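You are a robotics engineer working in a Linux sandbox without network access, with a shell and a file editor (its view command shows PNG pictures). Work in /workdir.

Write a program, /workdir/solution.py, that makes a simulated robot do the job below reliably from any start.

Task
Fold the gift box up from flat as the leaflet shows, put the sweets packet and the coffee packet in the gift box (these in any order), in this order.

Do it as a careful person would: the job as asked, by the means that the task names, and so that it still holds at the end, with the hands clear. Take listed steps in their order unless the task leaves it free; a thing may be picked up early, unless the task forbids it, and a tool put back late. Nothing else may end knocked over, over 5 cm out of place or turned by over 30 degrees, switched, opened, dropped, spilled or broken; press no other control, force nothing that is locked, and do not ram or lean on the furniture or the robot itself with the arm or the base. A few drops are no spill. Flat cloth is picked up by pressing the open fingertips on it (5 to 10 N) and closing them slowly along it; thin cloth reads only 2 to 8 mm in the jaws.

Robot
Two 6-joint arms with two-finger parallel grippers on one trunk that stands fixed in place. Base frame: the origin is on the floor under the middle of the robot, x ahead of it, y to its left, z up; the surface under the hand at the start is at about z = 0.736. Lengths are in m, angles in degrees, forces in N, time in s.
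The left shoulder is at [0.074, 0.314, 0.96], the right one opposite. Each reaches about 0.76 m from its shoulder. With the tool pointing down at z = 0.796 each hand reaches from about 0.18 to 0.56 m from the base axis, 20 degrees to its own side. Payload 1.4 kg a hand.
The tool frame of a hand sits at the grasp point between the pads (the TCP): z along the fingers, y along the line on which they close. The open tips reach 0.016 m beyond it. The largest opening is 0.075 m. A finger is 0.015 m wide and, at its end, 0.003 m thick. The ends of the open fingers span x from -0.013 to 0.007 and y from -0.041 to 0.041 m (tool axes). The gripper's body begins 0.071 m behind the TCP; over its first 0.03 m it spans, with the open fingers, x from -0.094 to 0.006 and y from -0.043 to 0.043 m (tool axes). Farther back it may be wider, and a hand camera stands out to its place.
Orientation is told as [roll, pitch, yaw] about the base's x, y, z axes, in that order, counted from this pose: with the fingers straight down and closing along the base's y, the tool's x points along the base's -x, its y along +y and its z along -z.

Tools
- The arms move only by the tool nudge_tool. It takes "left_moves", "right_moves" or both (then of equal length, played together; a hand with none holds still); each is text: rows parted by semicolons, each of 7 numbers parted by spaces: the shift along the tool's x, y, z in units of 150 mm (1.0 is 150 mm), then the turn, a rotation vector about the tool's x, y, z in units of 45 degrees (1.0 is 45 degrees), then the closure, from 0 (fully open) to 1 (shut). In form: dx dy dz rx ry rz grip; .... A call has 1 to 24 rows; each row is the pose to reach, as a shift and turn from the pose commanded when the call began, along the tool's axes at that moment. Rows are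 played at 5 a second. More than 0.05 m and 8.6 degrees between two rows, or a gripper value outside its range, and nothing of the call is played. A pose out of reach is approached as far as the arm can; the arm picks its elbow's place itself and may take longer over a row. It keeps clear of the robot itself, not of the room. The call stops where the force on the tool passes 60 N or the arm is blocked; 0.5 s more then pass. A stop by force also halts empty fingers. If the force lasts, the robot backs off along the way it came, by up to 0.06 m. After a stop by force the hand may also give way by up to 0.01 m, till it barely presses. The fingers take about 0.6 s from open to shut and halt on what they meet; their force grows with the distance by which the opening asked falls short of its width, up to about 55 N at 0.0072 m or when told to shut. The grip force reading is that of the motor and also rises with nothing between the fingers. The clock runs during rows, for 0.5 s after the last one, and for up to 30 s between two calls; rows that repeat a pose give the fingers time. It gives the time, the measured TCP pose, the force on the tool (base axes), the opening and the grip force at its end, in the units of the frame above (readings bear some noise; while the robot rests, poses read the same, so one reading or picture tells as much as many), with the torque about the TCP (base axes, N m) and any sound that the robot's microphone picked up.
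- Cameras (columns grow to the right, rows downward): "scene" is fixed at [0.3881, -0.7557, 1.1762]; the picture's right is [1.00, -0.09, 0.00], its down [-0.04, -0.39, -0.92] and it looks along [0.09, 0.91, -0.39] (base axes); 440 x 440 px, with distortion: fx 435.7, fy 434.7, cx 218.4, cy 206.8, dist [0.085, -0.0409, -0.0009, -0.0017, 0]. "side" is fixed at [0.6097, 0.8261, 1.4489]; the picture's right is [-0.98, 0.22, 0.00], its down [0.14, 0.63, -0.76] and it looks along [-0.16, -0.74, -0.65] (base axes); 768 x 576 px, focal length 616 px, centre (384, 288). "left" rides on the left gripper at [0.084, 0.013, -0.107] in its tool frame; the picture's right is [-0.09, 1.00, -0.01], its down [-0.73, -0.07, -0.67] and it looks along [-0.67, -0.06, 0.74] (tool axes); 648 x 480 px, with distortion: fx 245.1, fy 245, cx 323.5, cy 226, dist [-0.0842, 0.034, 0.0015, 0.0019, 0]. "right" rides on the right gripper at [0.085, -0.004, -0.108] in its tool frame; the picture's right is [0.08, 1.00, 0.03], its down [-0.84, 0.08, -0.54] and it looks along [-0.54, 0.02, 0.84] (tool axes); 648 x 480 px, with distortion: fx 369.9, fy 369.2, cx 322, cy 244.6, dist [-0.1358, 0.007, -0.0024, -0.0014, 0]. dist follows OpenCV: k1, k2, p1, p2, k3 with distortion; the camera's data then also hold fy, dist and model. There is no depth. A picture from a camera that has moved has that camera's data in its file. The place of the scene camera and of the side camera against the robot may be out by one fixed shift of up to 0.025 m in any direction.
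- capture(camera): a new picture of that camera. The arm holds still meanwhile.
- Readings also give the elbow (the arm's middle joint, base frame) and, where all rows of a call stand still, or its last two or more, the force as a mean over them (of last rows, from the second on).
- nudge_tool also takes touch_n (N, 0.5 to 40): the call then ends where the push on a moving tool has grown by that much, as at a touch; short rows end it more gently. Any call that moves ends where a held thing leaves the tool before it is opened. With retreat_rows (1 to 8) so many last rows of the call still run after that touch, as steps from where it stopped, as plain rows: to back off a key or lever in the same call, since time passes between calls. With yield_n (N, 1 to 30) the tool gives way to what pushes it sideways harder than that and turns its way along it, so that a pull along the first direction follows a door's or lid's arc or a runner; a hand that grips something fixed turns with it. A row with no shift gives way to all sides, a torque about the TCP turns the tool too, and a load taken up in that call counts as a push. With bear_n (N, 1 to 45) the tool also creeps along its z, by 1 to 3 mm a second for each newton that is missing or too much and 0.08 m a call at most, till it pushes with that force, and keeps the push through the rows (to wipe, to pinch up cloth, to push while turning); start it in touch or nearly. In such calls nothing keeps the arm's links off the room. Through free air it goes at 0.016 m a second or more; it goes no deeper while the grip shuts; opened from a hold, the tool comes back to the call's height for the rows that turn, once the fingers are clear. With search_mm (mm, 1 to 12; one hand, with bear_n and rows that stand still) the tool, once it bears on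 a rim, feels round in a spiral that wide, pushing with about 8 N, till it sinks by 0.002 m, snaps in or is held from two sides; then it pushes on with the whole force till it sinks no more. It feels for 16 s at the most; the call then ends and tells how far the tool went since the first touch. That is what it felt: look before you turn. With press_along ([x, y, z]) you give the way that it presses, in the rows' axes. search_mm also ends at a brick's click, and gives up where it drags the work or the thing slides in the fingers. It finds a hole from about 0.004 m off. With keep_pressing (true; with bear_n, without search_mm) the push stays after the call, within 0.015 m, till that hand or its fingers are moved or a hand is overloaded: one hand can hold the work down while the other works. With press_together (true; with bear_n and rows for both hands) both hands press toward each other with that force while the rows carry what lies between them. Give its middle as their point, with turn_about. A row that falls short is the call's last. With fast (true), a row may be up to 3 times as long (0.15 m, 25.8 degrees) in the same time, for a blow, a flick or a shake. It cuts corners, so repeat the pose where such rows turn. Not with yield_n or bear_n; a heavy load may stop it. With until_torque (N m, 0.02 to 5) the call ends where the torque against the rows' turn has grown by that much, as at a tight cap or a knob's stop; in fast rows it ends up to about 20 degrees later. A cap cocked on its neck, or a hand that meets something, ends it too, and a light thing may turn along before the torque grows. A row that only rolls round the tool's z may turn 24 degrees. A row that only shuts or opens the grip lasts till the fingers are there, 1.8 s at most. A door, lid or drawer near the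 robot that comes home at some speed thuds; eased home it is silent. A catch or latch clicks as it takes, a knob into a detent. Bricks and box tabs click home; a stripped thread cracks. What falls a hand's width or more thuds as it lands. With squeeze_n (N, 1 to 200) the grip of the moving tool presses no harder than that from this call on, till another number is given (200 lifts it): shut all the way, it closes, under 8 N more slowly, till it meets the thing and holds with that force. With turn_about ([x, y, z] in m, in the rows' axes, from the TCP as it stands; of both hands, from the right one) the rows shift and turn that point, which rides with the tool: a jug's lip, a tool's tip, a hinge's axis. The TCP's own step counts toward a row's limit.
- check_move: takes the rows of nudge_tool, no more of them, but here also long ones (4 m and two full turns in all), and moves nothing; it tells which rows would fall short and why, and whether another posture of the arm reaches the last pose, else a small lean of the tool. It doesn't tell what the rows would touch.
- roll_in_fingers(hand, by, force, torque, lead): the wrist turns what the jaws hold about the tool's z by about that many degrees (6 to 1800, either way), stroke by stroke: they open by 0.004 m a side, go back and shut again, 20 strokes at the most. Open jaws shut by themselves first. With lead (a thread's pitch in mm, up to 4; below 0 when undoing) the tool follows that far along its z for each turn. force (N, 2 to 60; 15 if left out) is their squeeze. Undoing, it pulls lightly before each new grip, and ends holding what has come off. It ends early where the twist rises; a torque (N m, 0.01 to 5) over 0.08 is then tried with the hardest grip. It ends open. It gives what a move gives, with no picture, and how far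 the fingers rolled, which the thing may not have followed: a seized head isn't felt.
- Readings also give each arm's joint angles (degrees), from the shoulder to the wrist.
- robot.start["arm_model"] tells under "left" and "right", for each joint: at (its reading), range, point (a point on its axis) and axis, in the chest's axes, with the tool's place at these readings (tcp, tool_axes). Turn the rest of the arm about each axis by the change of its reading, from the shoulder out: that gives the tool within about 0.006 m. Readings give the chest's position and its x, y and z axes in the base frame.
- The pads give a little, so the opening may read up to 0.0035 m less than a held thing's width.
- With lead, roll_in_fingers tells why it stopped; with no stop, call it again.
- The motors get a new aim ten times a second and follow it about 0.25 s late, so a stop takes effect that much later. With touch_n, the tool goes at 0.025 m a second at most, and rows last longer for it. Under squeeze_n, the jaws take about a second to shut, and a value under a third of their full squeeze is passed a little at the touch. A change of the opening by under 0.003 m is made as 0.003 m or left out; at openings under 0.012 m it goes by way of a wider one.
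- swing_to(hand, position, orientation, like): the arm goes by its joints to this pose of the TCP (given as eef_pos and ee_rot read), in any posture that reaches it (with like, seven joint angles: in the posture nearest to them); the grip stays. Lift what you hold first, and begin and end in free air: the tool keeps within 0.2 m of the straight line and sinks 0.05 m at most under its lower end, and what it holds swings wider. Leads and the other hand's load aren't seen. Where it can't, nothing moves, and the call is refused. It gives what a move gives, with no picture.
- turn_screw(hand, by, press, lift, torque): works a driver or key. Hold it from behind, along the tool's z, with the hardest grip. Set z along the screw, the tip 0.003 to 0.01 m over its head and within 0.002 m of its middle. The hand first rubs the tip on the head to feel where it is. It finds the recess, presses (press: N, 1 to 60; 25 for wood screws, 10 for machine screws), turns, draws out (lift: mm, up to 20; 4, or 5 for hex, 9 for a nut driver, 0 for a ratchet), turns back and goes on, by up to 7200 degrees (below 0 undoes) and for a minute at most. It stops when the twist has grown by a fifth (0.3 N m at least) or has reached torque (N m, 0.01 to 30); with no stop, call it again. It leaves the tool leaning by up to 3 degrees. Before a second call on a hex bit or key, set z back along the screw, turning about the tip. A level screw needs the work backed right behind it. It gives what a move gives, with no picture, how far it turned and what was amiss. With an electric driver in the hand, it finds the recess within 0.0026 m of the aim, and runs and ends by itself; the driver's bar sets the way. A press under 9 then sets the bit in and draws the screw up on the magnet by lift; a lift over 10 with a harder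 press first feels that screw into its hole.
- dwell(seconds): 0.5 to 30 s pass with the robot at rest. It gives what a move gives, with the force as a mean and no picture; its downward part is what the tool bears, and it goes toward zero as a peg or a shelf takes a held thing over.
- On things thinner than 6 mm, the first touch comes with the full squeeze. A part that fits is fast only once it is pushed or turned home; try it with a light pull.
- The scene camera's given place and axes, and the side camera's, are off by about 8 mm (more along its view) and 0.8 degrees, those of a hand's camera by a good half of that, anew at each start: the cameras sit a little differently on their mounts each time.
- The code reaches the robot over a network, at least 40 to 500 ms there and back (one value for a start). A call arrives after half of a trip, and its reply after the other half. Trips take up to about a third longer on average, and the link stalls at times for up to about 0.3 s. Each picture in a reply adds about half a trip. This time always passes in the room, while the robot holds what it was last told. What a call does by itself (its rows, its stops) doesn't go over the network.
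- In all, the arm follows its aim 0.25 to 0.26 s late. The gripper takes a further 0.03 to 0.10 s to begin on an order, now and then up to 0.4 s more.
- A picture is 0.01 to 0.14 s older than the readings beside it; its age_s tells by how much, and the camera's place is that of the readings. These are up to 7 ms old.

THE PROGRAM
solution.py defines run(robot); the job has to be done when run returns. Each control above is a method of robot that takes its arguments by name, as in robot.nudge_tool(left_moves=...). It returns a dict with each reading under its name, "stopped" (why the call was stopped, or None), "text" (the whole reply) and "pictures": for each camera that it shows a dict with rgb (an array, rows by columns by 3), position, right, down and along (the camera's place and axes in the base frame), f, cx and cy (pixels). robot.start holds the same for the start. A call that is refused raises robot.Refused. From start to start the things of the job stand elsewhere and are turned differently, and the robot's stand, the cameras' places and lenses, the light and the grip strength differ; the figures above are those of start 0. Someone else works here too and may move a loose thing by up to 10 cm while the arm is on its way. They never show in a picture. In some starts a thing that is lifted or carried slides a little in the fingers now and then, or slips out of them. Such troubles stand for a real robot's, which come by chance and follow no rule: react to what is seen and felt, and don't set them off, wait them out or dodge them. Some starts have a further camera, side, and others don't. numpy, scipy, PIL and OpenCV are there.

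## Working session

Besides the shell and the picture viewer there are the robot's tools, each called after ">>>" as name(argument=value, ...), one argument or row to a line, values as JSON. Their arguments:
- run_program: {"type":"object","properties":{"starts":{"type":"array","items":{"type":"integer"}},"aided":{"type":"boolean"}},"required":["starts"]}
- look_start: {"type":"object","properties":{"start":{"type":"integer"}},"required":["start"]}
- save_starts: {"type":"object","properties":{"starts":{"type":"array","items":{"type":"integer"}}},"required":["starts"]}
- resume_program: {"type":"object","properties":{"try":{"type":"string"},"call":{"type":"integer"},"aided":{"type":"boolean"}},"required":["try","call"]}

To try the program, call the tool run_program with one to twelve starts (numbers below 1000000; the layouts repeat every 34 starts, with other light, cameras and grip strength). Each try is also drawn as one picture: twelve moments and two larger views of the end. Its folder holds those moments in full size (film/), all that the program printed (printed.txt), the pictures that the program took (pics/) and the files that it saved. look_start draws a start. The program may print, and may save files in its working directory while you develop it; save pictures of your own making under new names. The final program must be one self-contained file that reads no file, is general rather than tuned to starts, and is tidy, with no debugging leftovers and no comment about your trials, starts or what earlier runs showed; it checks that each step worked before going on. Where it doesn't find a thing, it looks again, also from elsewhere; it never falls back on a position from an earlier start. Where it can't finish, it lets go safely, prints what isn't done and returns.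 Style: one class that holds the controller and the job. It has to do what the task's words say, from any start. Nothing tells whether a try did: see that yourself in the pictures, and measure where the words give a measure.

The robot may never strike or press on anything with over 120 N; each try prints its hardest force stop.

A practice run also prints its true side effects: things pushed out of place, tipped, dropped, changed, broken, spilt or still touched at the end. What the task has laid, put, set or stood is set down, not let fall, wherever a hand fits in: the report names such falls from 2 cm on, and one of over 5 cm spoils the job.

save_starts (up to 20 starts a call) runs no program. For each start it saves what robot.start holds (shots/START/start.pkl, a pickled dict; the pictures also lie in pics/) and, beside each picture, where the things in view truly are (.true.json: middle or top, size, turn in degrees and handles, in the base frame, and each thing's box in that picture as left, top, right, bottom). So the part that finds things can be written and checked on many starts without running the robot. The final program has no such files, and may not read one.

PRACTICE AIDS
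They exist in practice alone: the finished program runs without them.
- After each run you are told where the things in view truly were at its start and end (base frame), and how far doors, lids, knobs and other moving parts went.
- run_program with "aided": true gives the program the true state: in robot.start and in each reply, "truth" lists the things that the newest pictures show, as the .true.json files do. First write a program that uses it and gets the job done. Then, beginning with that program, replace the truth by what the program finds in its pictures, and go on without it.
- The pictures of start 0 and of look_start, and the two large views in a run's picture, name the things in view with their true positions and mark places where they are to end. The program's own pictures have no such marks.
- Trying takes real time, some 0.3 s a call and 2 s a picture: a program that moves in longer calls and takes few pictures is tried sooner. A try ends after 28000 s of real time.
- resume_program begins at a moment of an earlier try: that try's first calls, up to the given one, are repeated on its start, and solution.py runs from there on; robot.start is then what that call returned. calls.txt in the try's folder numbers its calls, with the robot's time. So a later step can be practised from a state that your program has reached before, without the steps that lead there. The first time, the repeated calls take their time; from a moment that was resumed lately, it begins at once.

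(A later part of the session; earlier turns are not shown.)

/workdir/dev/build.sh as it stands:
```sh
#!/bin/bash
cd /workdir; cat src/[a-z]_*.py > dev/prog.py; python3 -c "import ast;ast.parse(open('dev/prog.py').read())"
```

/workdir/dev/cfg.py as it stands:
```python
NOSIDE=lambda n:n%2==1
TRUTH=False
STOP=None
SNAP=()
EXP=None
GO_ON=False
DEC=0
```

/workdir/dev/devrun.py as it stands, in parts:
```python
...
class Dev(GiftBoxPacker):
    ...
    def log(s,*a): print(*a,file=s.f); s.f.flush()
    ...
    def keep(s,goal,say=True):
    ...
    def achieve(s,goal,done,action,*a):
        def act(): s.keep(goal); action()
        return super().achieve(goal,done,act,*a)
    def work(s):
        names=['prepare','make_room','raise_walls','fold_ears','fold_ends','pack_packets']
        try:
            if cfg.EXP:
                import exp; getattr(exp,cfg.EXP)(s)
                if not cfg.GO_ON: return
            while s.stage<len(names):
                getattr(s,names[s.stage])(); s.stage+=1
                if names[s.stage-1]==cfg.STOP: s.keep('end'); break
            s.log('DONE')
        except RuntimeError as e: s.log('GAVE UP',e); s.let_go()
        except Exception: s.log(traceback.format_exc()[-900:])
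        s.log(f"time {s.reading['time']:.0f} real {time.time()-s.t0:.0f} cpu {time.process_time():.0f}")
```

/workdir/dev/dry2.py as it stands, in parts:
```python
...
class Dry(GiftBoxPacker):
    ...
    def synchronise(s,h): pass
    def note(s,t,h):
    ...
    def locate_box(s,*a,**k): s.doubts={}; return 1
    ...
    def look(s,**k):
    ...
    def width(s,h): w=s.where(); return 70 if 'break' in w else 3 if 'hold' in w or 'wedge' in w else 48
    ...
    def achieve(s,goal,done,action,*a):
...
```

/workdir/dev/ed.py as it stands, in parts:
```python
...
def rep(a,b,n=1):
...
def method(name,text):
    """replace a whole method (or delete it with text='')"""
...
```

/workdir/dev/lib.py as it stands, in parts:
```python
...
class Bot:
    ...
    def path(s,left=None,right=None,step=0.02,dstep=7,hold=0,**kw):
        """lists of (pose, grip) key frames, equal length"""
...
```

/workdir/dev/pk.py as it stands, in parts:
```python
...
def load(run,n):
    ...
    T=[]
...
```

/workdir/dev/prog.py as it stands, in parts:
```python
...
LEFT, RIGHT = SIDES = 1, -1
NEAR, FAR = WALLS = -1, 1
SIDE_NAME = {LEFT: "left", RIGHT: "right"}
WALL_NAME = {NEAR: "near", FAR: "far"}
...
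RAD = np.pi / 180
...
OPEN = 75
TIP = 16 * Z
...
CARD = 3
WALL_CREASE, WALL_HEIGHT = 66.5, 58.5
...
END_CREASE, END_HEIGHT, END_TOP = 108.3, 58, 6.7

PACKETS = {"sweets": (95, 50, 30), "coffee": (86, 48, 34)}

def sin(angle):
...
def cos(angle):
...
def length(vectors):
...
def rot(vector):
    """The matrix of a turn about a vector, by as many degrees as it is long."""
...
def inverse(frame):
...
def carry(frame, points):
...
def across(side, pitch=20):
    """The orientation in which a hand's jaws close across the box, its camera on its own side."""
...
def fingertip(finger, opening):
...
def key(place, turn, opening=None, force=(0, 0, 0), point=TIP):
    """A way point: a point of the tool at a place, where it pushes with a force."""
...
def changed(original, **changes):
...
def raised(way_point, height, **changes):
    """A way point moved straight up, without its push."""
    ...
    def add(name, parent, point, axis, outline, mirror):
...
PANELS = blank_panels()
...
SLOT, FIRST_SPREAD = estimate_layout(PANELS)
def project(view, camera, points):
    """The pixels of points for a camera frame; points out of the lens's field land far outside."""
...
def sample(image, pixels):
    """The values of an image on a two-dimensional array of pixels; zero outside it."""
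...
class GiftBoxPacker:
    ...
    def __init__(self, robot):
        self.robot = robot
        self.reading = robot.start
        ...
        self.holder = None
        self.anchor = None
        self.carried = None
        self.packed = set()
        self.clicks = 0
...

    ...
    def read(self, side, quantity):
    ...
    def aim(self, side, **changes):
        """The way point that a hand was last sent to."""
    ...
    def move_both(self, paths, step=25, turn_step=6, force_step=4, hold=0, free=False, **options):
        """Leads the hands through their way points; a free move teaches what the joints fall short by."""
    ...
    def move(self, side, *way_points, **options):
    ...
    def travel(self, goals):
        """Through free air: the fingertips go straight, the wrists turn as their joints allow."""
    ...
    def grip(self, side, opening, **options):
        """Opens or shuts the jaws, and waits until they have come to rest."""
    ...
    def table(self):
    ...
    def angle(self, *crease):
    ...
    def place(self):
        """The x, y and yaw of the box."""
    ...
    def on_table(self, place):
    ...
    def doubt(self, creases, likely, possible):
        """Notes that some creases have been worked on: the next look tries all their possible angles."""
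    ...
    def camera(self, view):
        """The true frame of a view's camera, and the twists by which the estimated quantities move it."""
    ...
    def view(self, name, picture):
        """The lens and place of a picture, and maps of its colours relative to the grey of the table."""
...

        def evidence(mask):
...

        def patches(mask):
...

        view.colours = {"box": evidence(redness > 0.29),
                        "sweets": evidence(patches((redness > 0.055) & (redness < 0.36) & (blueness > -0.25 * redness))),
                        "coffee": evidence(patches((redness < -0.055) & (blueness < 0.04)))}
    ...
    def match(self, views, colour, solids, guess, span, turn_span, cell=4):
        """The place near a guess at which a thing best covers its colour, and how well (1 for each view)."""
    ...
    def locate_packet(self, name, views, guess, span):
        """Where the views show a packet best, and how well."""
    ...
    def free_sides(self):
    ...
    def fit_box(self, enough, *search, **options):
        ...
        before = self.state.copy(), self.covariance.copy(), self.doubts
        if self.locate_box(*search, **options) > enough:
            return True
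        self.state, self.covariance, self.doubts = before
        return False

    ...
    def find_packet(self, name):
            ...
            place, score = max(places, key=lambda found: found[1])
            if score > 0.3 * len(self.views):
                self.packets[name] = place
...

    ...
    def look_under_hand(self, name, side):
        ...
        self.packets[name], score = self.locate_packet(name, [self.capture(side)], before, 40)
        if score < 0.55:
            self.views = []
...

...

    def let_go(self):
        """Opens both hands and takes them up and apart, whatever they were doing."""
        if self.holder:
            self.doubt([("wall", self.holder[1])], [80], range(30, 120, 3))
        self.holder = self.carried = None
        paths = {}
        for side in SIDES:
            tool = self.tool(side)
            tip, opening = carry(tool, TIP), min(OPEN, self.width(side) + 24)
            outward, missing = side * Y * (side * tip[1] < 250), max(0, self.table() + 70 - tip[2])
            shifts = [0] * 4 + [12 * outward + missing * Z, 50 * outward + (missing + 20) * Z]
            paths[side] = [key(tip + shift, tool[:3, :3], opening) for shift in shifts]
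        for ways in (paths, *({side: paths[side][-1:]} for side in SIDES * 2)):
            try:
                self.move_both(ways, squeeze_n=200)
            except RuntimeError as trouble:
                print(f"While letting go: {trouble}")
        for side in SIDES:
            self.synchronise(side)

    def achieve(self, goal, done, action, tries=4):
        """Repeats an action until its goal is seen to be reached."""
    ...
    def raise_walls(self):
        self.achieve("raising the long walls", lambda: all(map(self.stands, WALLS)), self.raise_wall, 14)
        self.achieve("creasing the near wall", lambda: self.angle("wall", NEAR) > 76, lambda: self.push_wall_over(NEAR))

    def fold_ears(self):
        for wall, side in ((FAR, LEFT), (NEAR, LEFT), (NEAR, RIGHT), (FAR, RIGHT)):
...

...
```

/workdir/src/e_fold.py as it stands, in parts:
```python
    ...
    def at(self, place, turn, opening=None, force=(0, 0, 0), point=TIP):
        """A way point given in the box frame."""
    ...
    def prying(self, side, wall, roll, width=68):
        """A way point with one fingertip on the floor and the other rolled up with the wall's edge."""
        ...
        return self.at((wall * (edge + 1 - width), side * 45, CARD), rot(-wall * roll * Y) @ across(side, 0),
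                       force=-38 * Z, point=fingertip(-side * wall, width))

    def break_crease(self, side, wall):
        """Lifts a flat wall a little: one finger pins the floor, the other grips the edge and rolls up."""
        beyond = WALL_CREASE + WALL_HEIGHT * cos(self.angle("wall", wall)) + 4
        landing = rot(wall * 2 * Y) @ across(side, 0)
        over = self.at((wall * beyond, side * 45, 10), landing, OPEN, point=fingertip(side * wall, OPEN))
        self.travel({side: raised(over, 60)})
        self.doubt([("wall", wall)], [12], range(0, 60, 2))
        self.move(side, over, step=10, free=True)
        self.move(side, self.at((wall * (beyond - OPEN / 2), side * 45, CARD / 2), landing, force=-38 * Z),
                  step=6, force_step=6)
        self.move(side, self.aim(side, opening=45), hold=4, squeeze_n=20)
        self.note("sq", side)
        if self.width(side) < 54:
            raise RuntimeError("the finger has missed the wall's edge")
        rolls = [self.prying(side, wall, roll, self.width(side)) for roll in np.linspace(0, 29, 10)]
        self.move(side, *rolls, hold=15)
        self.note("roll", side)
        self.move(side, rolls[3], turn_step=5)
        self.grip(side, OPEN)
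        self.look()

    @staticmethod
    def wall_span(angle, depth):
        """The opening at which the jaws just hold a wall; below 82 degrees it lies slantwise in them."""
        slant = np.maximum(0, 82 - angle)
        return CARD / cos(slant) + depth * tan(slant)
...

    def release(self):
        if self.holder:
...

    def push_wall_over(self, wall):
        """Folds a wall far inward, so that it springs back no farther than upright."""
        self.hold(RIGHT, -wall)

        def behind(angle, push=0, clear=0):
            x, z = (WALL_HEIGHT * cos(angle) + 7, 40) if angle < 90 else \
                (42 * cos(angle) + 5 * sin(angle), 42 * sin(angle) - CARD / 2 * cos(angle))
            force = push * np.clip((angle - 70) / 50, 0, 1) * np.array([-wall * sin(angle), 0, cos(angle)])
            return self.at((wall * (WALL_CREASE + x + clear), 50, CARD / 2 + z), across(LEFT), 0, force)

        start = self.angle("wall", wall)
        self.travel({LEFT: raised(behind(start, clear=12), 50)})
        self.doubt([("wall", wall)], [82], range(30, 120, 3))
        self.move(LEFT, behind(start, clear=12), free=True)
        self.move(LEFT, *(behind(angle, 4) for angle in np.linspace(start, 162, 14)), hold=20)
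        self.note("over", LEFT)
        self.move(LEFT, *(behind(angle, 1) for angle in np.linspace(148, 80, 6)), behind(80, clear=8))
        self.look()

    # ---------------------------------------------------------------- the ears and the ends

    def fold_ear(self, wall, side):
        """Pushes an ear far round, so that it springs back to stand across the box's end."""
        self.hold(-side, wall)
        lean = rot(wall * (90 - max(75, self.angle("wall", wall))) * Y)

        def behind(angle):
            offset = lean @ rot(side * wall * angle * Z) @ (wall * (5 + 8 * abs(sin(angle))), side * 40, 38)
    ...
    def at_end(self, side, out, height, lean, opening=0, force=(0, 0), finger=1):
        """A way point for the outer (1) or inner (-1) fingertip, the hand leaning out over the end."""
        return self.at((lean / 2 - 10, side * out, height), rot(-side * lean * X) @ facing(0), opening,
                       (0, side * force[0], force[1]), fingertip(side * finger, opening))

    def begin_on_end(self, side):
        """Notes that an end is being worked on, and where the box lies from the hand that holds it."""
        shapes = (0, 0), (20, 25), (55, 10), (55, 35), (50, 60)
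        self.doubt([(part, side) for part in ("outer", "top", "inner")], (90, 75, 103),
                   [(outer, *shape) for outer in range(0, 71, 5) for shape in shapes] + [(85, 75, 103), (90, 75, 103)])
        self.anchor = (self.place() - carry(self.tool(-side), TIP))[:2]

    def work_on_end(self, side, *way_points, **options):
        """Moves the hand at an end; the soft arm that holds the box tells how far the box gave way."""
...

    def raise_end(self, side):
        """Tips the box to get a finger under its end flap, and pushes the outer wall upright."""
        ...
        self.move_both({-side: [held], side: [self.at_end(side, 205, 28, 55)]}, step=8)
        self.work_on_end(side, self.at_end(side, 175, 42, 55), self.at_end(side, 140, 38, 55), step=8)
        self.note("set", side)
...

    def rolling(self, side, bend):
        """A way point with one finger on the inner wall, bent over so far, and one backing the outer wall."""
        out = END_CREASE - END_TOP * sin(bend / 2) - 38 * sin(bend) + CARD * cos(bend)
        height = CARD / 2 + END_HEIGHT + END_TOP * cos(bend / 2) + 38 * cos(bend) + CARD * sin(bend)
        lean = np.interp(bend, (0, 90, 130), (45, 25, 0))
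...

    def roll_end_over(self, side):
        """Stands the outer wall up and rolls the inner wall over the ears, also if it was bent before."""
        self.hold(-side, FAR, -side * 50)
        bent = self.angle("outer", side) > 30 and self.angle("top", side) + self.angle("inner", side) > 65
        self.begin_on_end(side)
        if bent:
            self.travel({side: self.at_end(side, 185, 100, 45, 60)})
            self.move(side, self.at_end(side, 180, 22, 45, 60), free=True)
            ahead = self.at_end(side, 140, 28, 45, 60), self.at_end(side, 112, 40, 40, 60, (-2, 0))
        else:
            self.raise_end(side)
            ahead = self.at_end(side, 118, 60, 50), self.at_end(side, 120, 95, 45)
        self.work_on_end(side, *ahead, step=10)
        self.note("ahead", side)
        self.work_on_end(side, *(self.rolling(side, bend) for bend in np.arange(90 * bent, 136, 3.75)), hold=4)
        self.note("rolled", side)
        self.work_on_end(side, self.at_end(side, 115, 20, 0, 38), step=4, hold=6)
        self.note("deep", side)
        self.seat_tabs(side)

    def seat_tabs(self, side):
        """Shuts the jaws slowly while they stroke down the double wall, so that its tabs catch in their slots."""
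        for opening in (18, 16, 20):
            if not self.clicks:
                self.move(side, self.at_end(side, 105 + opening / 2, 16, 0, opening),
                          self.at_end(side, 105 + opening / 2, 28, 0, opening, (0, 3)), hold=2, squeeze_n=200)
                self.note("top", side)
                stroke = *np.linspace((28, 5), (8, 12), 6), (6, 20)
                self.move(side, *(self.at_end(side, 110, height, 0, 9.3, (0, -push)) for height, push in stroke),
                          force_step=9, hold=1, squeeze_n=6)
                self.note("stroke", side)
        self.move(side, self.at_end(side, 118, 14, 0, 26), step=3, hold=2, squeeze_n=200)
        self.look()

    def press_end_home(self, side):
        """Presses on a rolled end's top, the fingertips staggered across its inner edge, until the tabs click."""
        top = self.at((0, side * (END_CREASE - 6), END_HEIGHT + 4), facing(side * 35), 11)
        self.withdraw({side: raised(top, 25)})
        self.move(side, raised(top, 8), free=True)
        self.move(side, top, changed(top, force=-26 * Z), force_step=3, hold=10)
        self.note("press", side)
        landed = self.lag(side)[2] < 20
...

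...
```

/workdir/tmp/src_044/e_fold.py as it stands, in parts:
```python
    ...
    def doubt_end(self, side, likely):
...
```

```bash
cd /workdir && cat > dev/pcol.py <<'EOF'
import sys,glob,re; sys.path.insert(0,'/workdir/dev')
from pk import *
seen=set()
for d in sorted(glob.glob('/workdir/runs/04[8]_*')+glob.glob('/workdir/runs/05[26]_*')):
    run=d.split('/')[-1]
    for l in open(d+'/log.txt'):
        m=re.match(r'under(\d+) (\w+) \[(.*?)\]',l)
        if not m or (run[4:],m[2]) in seen or m[2]!=sys.argv[1]: continue
        seen.add((run[4:],m[2])); n=int(m[1]) if run!='056_start55' else 10
        s,V,D=load(run,n)
        if len(V)>1: continue
        v=V[0]; p=np.array(eval(m[3]),float); L,W,H=PACKETS[m[2]]; cam=s.camera(v)[0]
        rgb=cv2.GaussianBlur(np.float32(v.rgb),(0,0),.7)/s.whites[v.name]; o=[]
        for pts in ([(x*L,y*W,H) for x in np.linspace(-.4,.4,20) for y in np.linspace(-.38,.38,12)],[(x*L,y*W,0) for x in np.linspace(-.5,.5,20) for y in(-1.3,-1.1,1.1,1.3)]):
            r,g,b=sample(rgb,project(v,cam,carry(s.on_table(p),pts))[None])[0].T
            f=lambda a:str(np.int32(np.percentile(a,[10,50,90])*1000))
            o.append('red'+f((r-g)/(r+g+.12))+' blue'+f((b-g)/(b+g+.12))+f' L{np.median(r):.2f}')
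        print(run[9:],*o,s.whites[v.name].astype(int))
EOF
python3 dev/pcol.py sweets; python3 dev/pcol.py coffee
```

```text
0 red[101 131 191] blue[18 25 33] L1.33 red[-3  4 10] blue[-10  -2   4] L0.98 [181 172 169]
19 red[189 215 257] blue[67 74 79] L1.38 red[1 5 8] blue[-6 -1  5] L0.84 [118 120 106]
24 red[ 84  90 128] blue[44 48 63] L1.05 red[-3  0  3] blue[-8  0  4] L0.93 [217 212 207]
5 red[ 70  84 148] blue[29 38 40] L1.00 red[-1  5 16] blue[-12  -9  -3] L0.91 [186 179 168]
55 red[ 42  50 105] blue[ 3 10 14] L1.20 red[ 5  9 19] blue[-6 -2  1] L1.00 [191 176 171]
57 red[123 144 180] blue[66 77 86] L1.26 red[-1  2  6] blue[-13  -5   5] L0.82 [159 144 136]
60 red[ 85 103 152] blue[26 33 41] L1.03 red[  2 182 472] blue[-324  -97   -2] L0.84 [188 188 167]
62 red[215 222 319] blue[67 77 94] L1.49 red[ 0  9 30] blue[-24  -6   6] L0.97 [133 137 123]
63 red[127 171 259] blue[143 157 176] L1.60 red[-7  2 16] blue[-24 -14  -1] L1.02 [129 114  92]
64 red[117 132 176] blue[23 27 33] L1.41 red[ 0  6 13] blue[-12  -3   2] L0.86 [125 122 119]
0 red[-267 -117  -53] blue[-105  -75  -56] L0.39 red[-13  -3  10] blue[-19   1  14] L0.91 [164 168 160]
19 red[-353 -183  -61] blue[-175 -116  -82] L0.29 red[-10  -3 588] blue[  7  25 189] L1.10 [138 132 115]
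24 red[-317 -210  -34] blue[-148 -118  -47] L0.16 red[-11  -3   8] blue[-3  7 23] L0.80 [234 219 218]
31 red[-299 -232  -55] blue[-177 -151  -73] L0.24 red[-3  0 14] blue[-18   0   6] L0.96 [190 196 172]
57 red[-303 -212  -52] blue[-191 -146  -95] L0.23 red[-8 -1  4] blue[-17   7  15] L0.93 [156 153 142]
60 red[-252 -166  -52] blue[-94 -67 -13] L0.28 red[-6 -1  6] blue[-19   1  10] L0.94 [230 232 211]
62 red[-201 -158  -60] blue[-115 -103  -82] L0.40 red[-5 -2  0] blue[-11   0   2] L1.03 [178 168 167]
64 red[-252 -193  -61] blue[-121  -87  -66] L0.34 red[-8 -1  3] blue[-13  -1   4] L1.05 [144 134 130]
```

```bash
cd /workdir && cat > tmp/e.py <<'EOF'
import sys; sys.path.insert(0,'dev')
from ed import *
rep('''"sweets": evidence(patches((redness > 0.055) & (redness < 0.36) & (blueness > -0.25 * redness))),''',
    '''"sweets": evidence(patches((abs(redness - 0.2) < 0.164) & (blueness > -0.2 * redness))),''')
rep("if score < 0.55:","if score < 0.45:")
# prying
method("break_crease",'''
    def break_crease(self, side, wall):
        """Lifts a flat wall a little: one finger pins the floor, the other grips the edge and rolls up."""
        beyond = WALL_CREASE + WALL_HEIGHT * cos(self.angle("wall", wall)) + self.margins[0]
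        landing = rot(wall * 2.5 * Y) @ across(side, 0)
        over = self.at((wall * beyond, side * 45, 10), landing, OPEN, point=fingertip(side * wall, OPEN))
        landed = self.at((wall * (beyond - OPEN / 2), side * 45, CARD / 2), landing, force=-3 * Z)
        self.travel({side: raised(over, 60)})
        self.doubt([("wall", wall)], [12], range(0, 60, 2))
        self.move(side, over, step=10, free=True)
        self.move(side, landed, changed(landed, force=-30 * Z), step=4, force_step=6)
        self.note("landed", side)
        self.move(side, self.aim(side, opening=45), hold=4, squeeze_n=18)
        self.note("sq", side)
        if self.width(side) > 54:
            rolls = [self.prying(side, wall, roll, self.width(side)) for roll in np.linspace(0, 29, 10)]
            self.move(side, *rolls, hold=15)
            self.note("roll", side)
            self.move(side, raised(rolls[5], 0), turn_step=5)
        self.move(side, raised(self.aim(side), 3), force_step=8)
        self.grip(side, OPEN)
        self.look()
        if self.angle("wall", wall) < 3:
            self.margins = np.roll(self.margins, -1)
''')
rep("force=-38 * Z, point=fingertip(-side * wall, width))","force=-34 * Z, point=fingertip(-side * wall, width))")
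rep('''        self.anchor = None
''','''        self.anchor = None
        self.margins = EDGE_MARGINS
''')
rep('''PACKETS = {''','''# How far outside a flat wall's edge a finger is set down, at one try after another.
EDGE_MARGINS = 4, 7, 4, 2, 9

PACKETS = {''')
rep("self.raise_wall, 14)","self.raise_wall, 20)")
# holder tracking
rep('''        self.anchor = (self.place() - carry(self.tool(-side), TIP))[:2]
''','')
rep('''    def begin_on_end(self, side):
        """Notes that an end is being worked on, and where the box lies from the hand that holds it."""
''','''    def doubt_end(self, side):
''')
rep("self.begin_on_end(side)","self.doubt_end(side)",3)
rep("(55, 35), (50, 60)","(55, 35), (50, 60), (90, 5)")
method("work_on_end","")
rep("self.work_on_end(","self.push(",5)
rep('''        if self.locate_box(*search, **options) > enough:
''','''        if self.locate_box(*search, **options) > enough:
            if self.holder:
                self.anchor = (self.place() - carry(self.tool(self.holder[0]), TIP))[:2]
''')
rep('''    def release(self):''','''    def push(self, side, *way_points, **options):
        """Works on the held box. The holding arm braces itself, and tells how far the box gave way."""
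        braced = self.aim(-side, force=-way_points[-1].force * (0.8, 0.8, 0) - 10 * Z)
        self.move_both({side: way_points, -side: [self.aim(-side)] * (len(way_points) - 1) + [braced]}, **options)
        self.state[SLOT["box"][:2]] = self.anchor + carry(self.tool(-side), TIP)[:2]

    def release(self):''')
method("push_wall_over",'''
    def push_wall_over(self, wall):
        """Folds a wall far inward, so that it springs back no farther than upright."""
        self.hold(RIGHT, -wall)

        def behind(angle, push=0, clear=0):
            x, z = (WALL_HEIGHT * cos(angle) + 7, 42) if angle < 90 else (44 * cos(angle), 44 * sin(angle))
            force = push * np.array([-wall * sin(angle), 0, cos(angle)])
            return self.at((wall * (WALL_CREASE + x + clear), 50, CARD + z), across(LEFT), 0, force)

        start = self.angle("wall", wall)
        self.travel({LEFT: raised(behind(start, clear=12), 50)})
        self.doubt([("wall", wall)], [82], range(30, 120, 3))
        self.move(LEFT, behind(start, clear=12), free=True)
        self.push(LEFT, behind(start), behind(95, 3), step=6)
        for stroke in range(10):
            x, _, z = carry(inverse(self.on_table(self.place())) @ self.tool(LEFT), TIP)
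            reached = np.arctan2(z - CARD, wall * x - WALL_CREASE) / RAD
            self.note(f"at{reached:.0f}", LEFT)
            if reached > 140:
                break
            self.push(LEFT, behind(np.clip(reached + 20, 100, 152), 4 + stroke / 2), step=5, force_step=2)
        self.push(LEFT, self.aim(LEFT), hold=15)
        self.note("over", LEFT)
        self.push(LEFT, *(behind(angle, 1) for angle in np.linspace(140, 80, 6)), behind(80, clear=8))
        self.look()
''')
rep("return self.at((lean / 2 - 10, side * out, height)","return self.at((3 * max(0, lean - 45) - 8, side * out, height)")
method("raise_end",'''
    def raise_end(self, side, bent):
        """Tips the box to get a finger under its end flap, and pushes the outer wall upright.

        A straight flap is first swung up by its end, until it stays raised enough to reach the outer wall.
        """
        held, under = self.aim(-side), 160 if bent else 215
        self.travel({side: self.at_end(side, 280, 90, 55)})
        self.move_both({-side: [raised(held, 35)], side: [self.at_end(side, 255, 12, 55)]}, free=True)
        self.move(side, self.at_end(side, under, 6, 55), step=12)
        self.move_both({-side: [held], side: [self.at_end(side, under - 10, 28, 55)]}, step=8)
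        self.note("lift", side)
        if not bent:
            self.push(side, *(self.at_end(side, *spot, 55) for spot in ((185, 60), (152, 82), (128, 88))),
                      step=10, hold=10)
            self.note("swung", side)
            self.push(side, *(self.at_end(side, *spot, 55) for spot in ((165, 72), (195, 40), (160, 17))), step=12)
            self.note("back", side)
        self.push(side, self.at_end(side, 146, 29, 55), self.at_end(side, 130, 41, 55),
                  self.at_end(side, END_CREASE, 44, 55, force=(-3, 0)), step=8, hold=15)
        self.note("upright", side)
''')
method("roll_end_over",'''
    def roll_end_over(self, side):
        """Stands the outer wall up and rolls the inner wall over the ears, also if it was bent before."""
        lying = self.angle("outer", side) < 25
        bent = self.angle("top", side) + self.angle("inner", side) > 60
        if lying:
            self.fold_ears(side)
        self.hold(-side, FAR, -side * 50)
        self.doubt_end(side)
        if bent and not lying:
            self.travel({side: self.at_end(side, 185, 100, 45, 60)})
            self.move(side, self.at_end(side, 180, 22, 45, 60), free=True)
            ahead = self.at_end(side, 140, 28, 45, 60), self.at_end(side, 112, 40, 40, 60, (-2, 0))
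        else:
            self.raise_end(side, bent)
            ahead = self.at_end(side, 118, 60, 50), self.at_end(side, 120, 97, 45)
        if not (bent and lying):
            self.push(side, *ahead, step=10)
            self.push(side, *(self.rolling(side, bend) for bend in np.arange(90 * bent, 136, 3.75)), hold=4)
            self.note("rolled", side)
            self.push(side, self.at_end(side, 114, 14, 0, 36, (0, -3)), step=4, hold=6)
            self.note("deep", side)
            self.seat_tabs(side)
        self.look()
''')
rep("- 38 * sin(bend) + CARD","- 41 * sin(bend) + CARD")
rep("+ 38 * cos(bend) + CARD","+ 41 * cos(bend) + CARD")
method("seat_tabs",'''
    def seat_tabs(self, side):
        """Shuts the jaws slowly while they stroke down the double wall, so that its tabs catch in their slots."""
        def astride(height, opening, push=0):
            return self.at_end(side, 107 + opening / 2, height, 0, opening, (0, -push))

        self.move(side, *(self.at_end(side, 114, 12, 0, opening, (0, -2)) for opening in np.linspace(33, 13.2, 7)),
                  hold=2)
        self.note("narrow", side)
        for delay in (2, 3, 1, 2):
            if self.clicks:
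                break
            self.move(side, astride(27, 13.2, -5), step=8, hold=2)
            self.note("top", side)
            stroke = enumerate(np.linspace((24, -2), (7, 11), 8))
            self.move(side, *(astride(height, 13.2 if row < delay else 9.3, push) for row, (height, push) in stroke),
                      hold=3, squeeze_n=16)
            self.note("stroke", side)
            self.move(side, astride(10, 9.3), astride(12, 13.2), hold=2, squeeze_n=200)
        self.move(side, astride(14, 26), hold=2)
''')
rep('''            self.seat_tabs(side)

''','''            self.seat_tabs(side)
            self.look()

''')
rep("side * (END_CREASE - 6), END_HEIGHT + 4)","side * (END_CREASE - 8), END_HEIGHT + 4)")
rep("changed(top, force=-26 * Z), force_step=3, hold=10)","changed(top, force=-19 * Z), force_step=2.5, hold=10)")
method("fold_ears",'''
    def fold_ears(self, *sides):
        for wall, side in ((FAR, LEFT), (NEAR, LEFT), (NEAR, RIGHT), (FAR, RIGHT)):
            if side in (sides or SIDES):
                self.achieve(f"folding the {WALL_NAME[wall]} {SIDE_NAME[side]} ear",
                             lambda: self.angle("ear", wall, side) > 72, lambda: self.fold_ear(wall, side))
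''')
method("let_go",'''
    def let_go(self):
        """Opens both hands and takes them up and apart, whatever they were doing; a holding hand goes last."""
        order = sorted(SIDES, key=lambda side: side not in self.free_sides())
        self.holder = self.carried = None
        for side in order * 2:
            tool = self.tool(side)
            tip, turn = carry(tool, TIP), tool[:3, :3]
            opening, missing = min(OPEN, self.width(side) + 24), self.table() + 95 - tip[2]
            above = tip + missing * Z
            if missing > 15:
                try:
                    self.move(side, key(tip, turn), *[key(tip, turn, opening)] * 4, key(above, turn),
                              key(above + 50 * side * Y * (side * tip[1] < 250), turn), step=15, squeeze_n=200)
                except RuntimeError as trouble:
                    print(f"While letting go: {trouble}")
        for side in SIDES:
            self.synchronise(side)
        for crease in filter(lambda name: name[0] in ("wall", "ear") and self.angle(*name) > 20, PANELS):
            self.doubt([crease], [self.angle(*crease)], range(0, 130, 3))
''')
EOF
python3 tmp/e.py; dev/build.sh; grep -n -A14 "def lock_end" src/e_fold.py; timeout 500 python3 dev/dry2.py full 0 31 2>&1 | tail -20 | cut -c1-250
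cat > dev/pall.py <<'EOF'
import sys,glob,re; sys.path.insert(0,'/workdir/dev')
from pk import *
for d in sorted(sum([glob.glob(f'/workdir/runs/{p}') for p in sys.argv[1:]],[])):
    run=d.split('/')[-1]; o=[]
    for l in list(open(d+'/log.txt')):
        m=re.match(r'(under|find)(\d+) (\w+) \[(.*?)\]',l)
        if not m or len(o)>5: continue
        R=[]
        for n in range(int(m[2])-(m[1]=='find'),int(m[2])+1):
            s,V,D=load(run,n); p,sc=s.locate_packet(D['args'][0],V,*D['args'][1]); R.append((round(sc/len(V),2),int(length((p-eval(m[4]))[:2]))))
        R.sort(reverse=True); o.append(f"{m[1][0]}{m[3][0]} {R[0][0]}@{R[0][1]}"+(f"/{R[1][0]}@{R[1][1]}" if R[1:] else ''))
    print(run[9:],*o,sep='  ')
EOF
timeout 570 python3 dev/pall.py '056_*' '052_*'
```

```text
316:    def lock_end(self, side):
317-        self.achieve(f"rolling the {SIDE_NAME[side]} end over", lambda: self.stays_rolled(side),
318-                     lambda: self.roll_end_over(side), 6)
319-        self.hold(-side, FAR, -side * 50)
320-        self.press_end_home(side)
321-        if self.stays_rolled(side) and not self.clicks:
322-            self.withdraw({side: self.at_end(side, 122, 85, 0, 35)})
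323-            self.doubt_end(side)
324-            self.move(side, self.at_end(side, 120, 20, 0, 35), step=8)
325-            self.seat_tabs(side)
326-            self.look()
327-
0 E 396 rows 2573 calls 298 pics 151 put put drag Lfar90 Lfar-112 Lnear234 Lnear28 cre fol fol fol fol loc rol loc loc rol loc pac pac
      missr raise_walls/push_wall_over/hold/travel 5
      missr raise_walls/push_wall_over/hold 3
      missl fold_ears/fold_ear/hold/travel 5
      The box is folded and both packets are in it.  0
31 E 231 rows 2507 calls 286 pics 145 put pull Rnear220! Rnear19 Rfar90 Rfar-111 cre fol fol fol fol loc rol loc loc rol loc pac pac
      The box is folded and both packets are in it.  0
0  fs 0.56@2/0.13@754  fc 0.46@0/-0.06@828  us 0.94@0  us 0.88@1  uc 0.87@0  uc 0.87@0
19  fs 0.41@2/0.24@555  fc 0.53@0/0.03@672  us 0.81@2  us 0.87@0  fc 0.43@0/0.03@578  uc 0.77@0
31  fs 0.7@1/0.35@516  fc 0.46@0/0.04@1082  fs 0.51@0/0.18@470  fs 0.62@1/0.17@453  us 0.17@453  us 0.95@1
5  fs 0.73@4/0.01@785  fc 0.55@0/0.03@749  us 0.9@1  us 0.81@0
55  fs 0.49@4/0.23@971  fc 0.61@0/0.02@861  fs 0.54@0/0.11@780  us 0.11@780  fs 0.56@0/0.11@782  us 0.11@782
57  fs 0.85@0/0.27@628  fc 0.49@0/0.02@809  us 0.95@1  us 0.97@0  us 0.96@0  fc 0.51@0/0.03@758
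60  fs 0.8@3/0.19@788  fc 0.63@0/-0.11@986  us 0.92@1  us 0.92@2  uc 0.92@0  uc 0.91@0
62  fs 0.55@3/0.38@596  fc 0.39@0/-0.09@708  fc 0.61@0/0.03@922  uc 0.84@0  uc 0.78@0  fs 0.53@3/0.35@561
63  fs 0.56@3/0.42@755  fc 0.42@0/0.05@744  us 0.87@0  us 0.85@0
64  fs 0.75@0/0.32@29  fc 0.61@0/-0.1@865  us 0.89@0  us 0.92@0  us 0.92@0  fc 0.58@0/-0.1@791
```

```bash
cd /workdir && grep -m1 "^find.* sweets" runs/056_start63/log.txt runs/056_start62/log.txt runs/052_start31/log.txt; python3 dev/pk.py 056_start55:10 052_start31:7 056_start62:7;  python3 dev/pk.py 056_start63:7 056_start55:10
```

```text
runs/056_start63/log.txt:find7 sweets [359,262,9] [0.58, 0.42] err[8,-4,-2]
runs/056_start62/log.txt:find7 sweets [426,450,26] [0.57, 0.34] err[2,0,-2]
runs/052_start31/log.txt:find7 sweets [596,118,-84] [0.68, 0.35] err[0,-12,-1]
056_start55:10 sweets [498. 374. -71.] 0.8
052_start31:7 sweets [ 221. -237.   51.] 0.35
056_start62:7 sweets [102. -51.  42.] 0.38
056_start63:7 sweets [ 699. -413.   -6.] 0.42
056_start55:10 sweets [498. 374. -71.] 0.8
```

View /workdir/tmp/m.png

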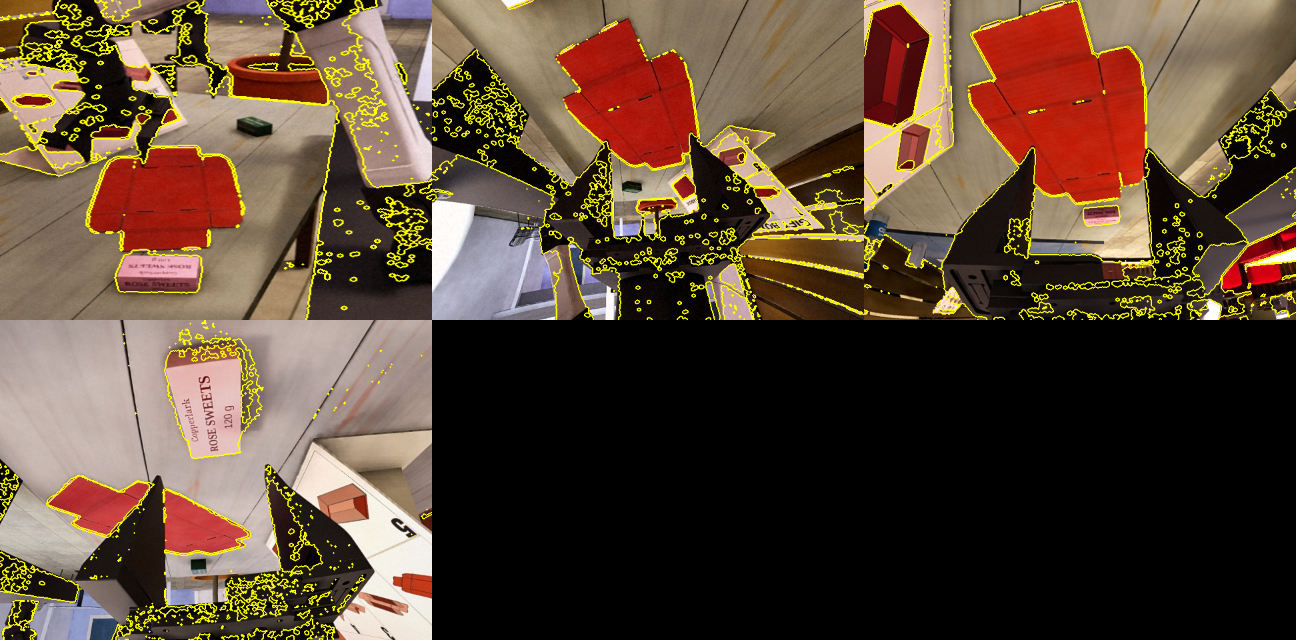

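```bash
cd /workdir && cat > tmp/e.py <<'EOF'
import sys; sys.path.insert(0,'dev')
from ed import *
rep('''        view.colours = {"box": evidence(redness > 0.29),
                        "sweets": evidence(patches((abs(redness - 0.2) < 0.164) & (blueness > -0.2 * redness))),''',
'''        pink = (redness < 0.36) & (blueness > -0.2 * redness) & (blueness < 1.4 * redness) & (red > 0.4)
        view.colours = {"box": evidence(redness > 0.29),
                        "sweets": sum(evidence(patches(pink & (redness > least))) for least in (0.033, 0.07)) / 2,''')
EOF
python3 tmp/e.py; dev/build.sh; python3 dev/pk.py 056_start55:10; timeout 570 python3 dev/pall.py '056_*' '052_*' | sed -E 's/  [uf]c [^ ]*//g'
```

```text
056_start55:10 sweets [498. 375. -71.] 0.45
0  fs 0.56@1/0.02@799  us 0.94@0  us 0.9@0
19  fs 0.37@1/0.04@782  us 0.83@1  us 0.89@1
31  fs 0.53@1/0.06@514  fs 0.47@0/0.12@475  fs 0.54@0/0.09@474  us 0.09@474  us 0.81@1
5  fs 0.6@3/-0.0@837  us 0.77@1  us 0.79@0
55  fs 0.36@4/0.04@718  fs 0.44@1/0.05@685  us 0.05@685  fs 0.45@3/0.05@686  us 0.05@686
57  fs 0.85@0/0.04@856  us 0.95@1  us 0.94@1  us 0.94@1
60  fs 0.59@4/0.04@787  us 0.9@1  us 0.87@2
62  fs 0.29@8/0.01@576  fs 0.3@5/0.01@1130
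63  fs 0.47@1/0.21@613  us 0.88@0  us 0.86@0
64  fs 0.71@0/0.35@21  us 0.9@0  us 0.94@0  us 0.92@0
```

```bash
cd /workdir && cat > tmp/e.py <<'EOF'
import sys; sys.path.insert(0,'dev')
from ed import *
rep("(0.033, 0.07)","(0.033, 0.06)")
rep("if score < 0.45:","if score < 0.35:")
rep("if score > 0.3 * len(self.views):","if score > 0.28 * len(self.views):")
s=open('dev/devrun.py').read()
s=s.replace("        def act(): s.keep(goal); action()\n","        def act():\n            s.keep(goal)\n            if s.states.count(goal)>(12 if 'rais' in goal else 4): raise KeyError('dev limit')\n            action()\n")
s=s.replace("        except Exception: s.log(","        except KeyError as e: s.log('GAVE UP',e)\n        except Exception: s.log(")
open('dev/devrun.py','w').write(s)
EOF
python3 tmp/e.py; dev/build.sh
```

```text
(no output)
```

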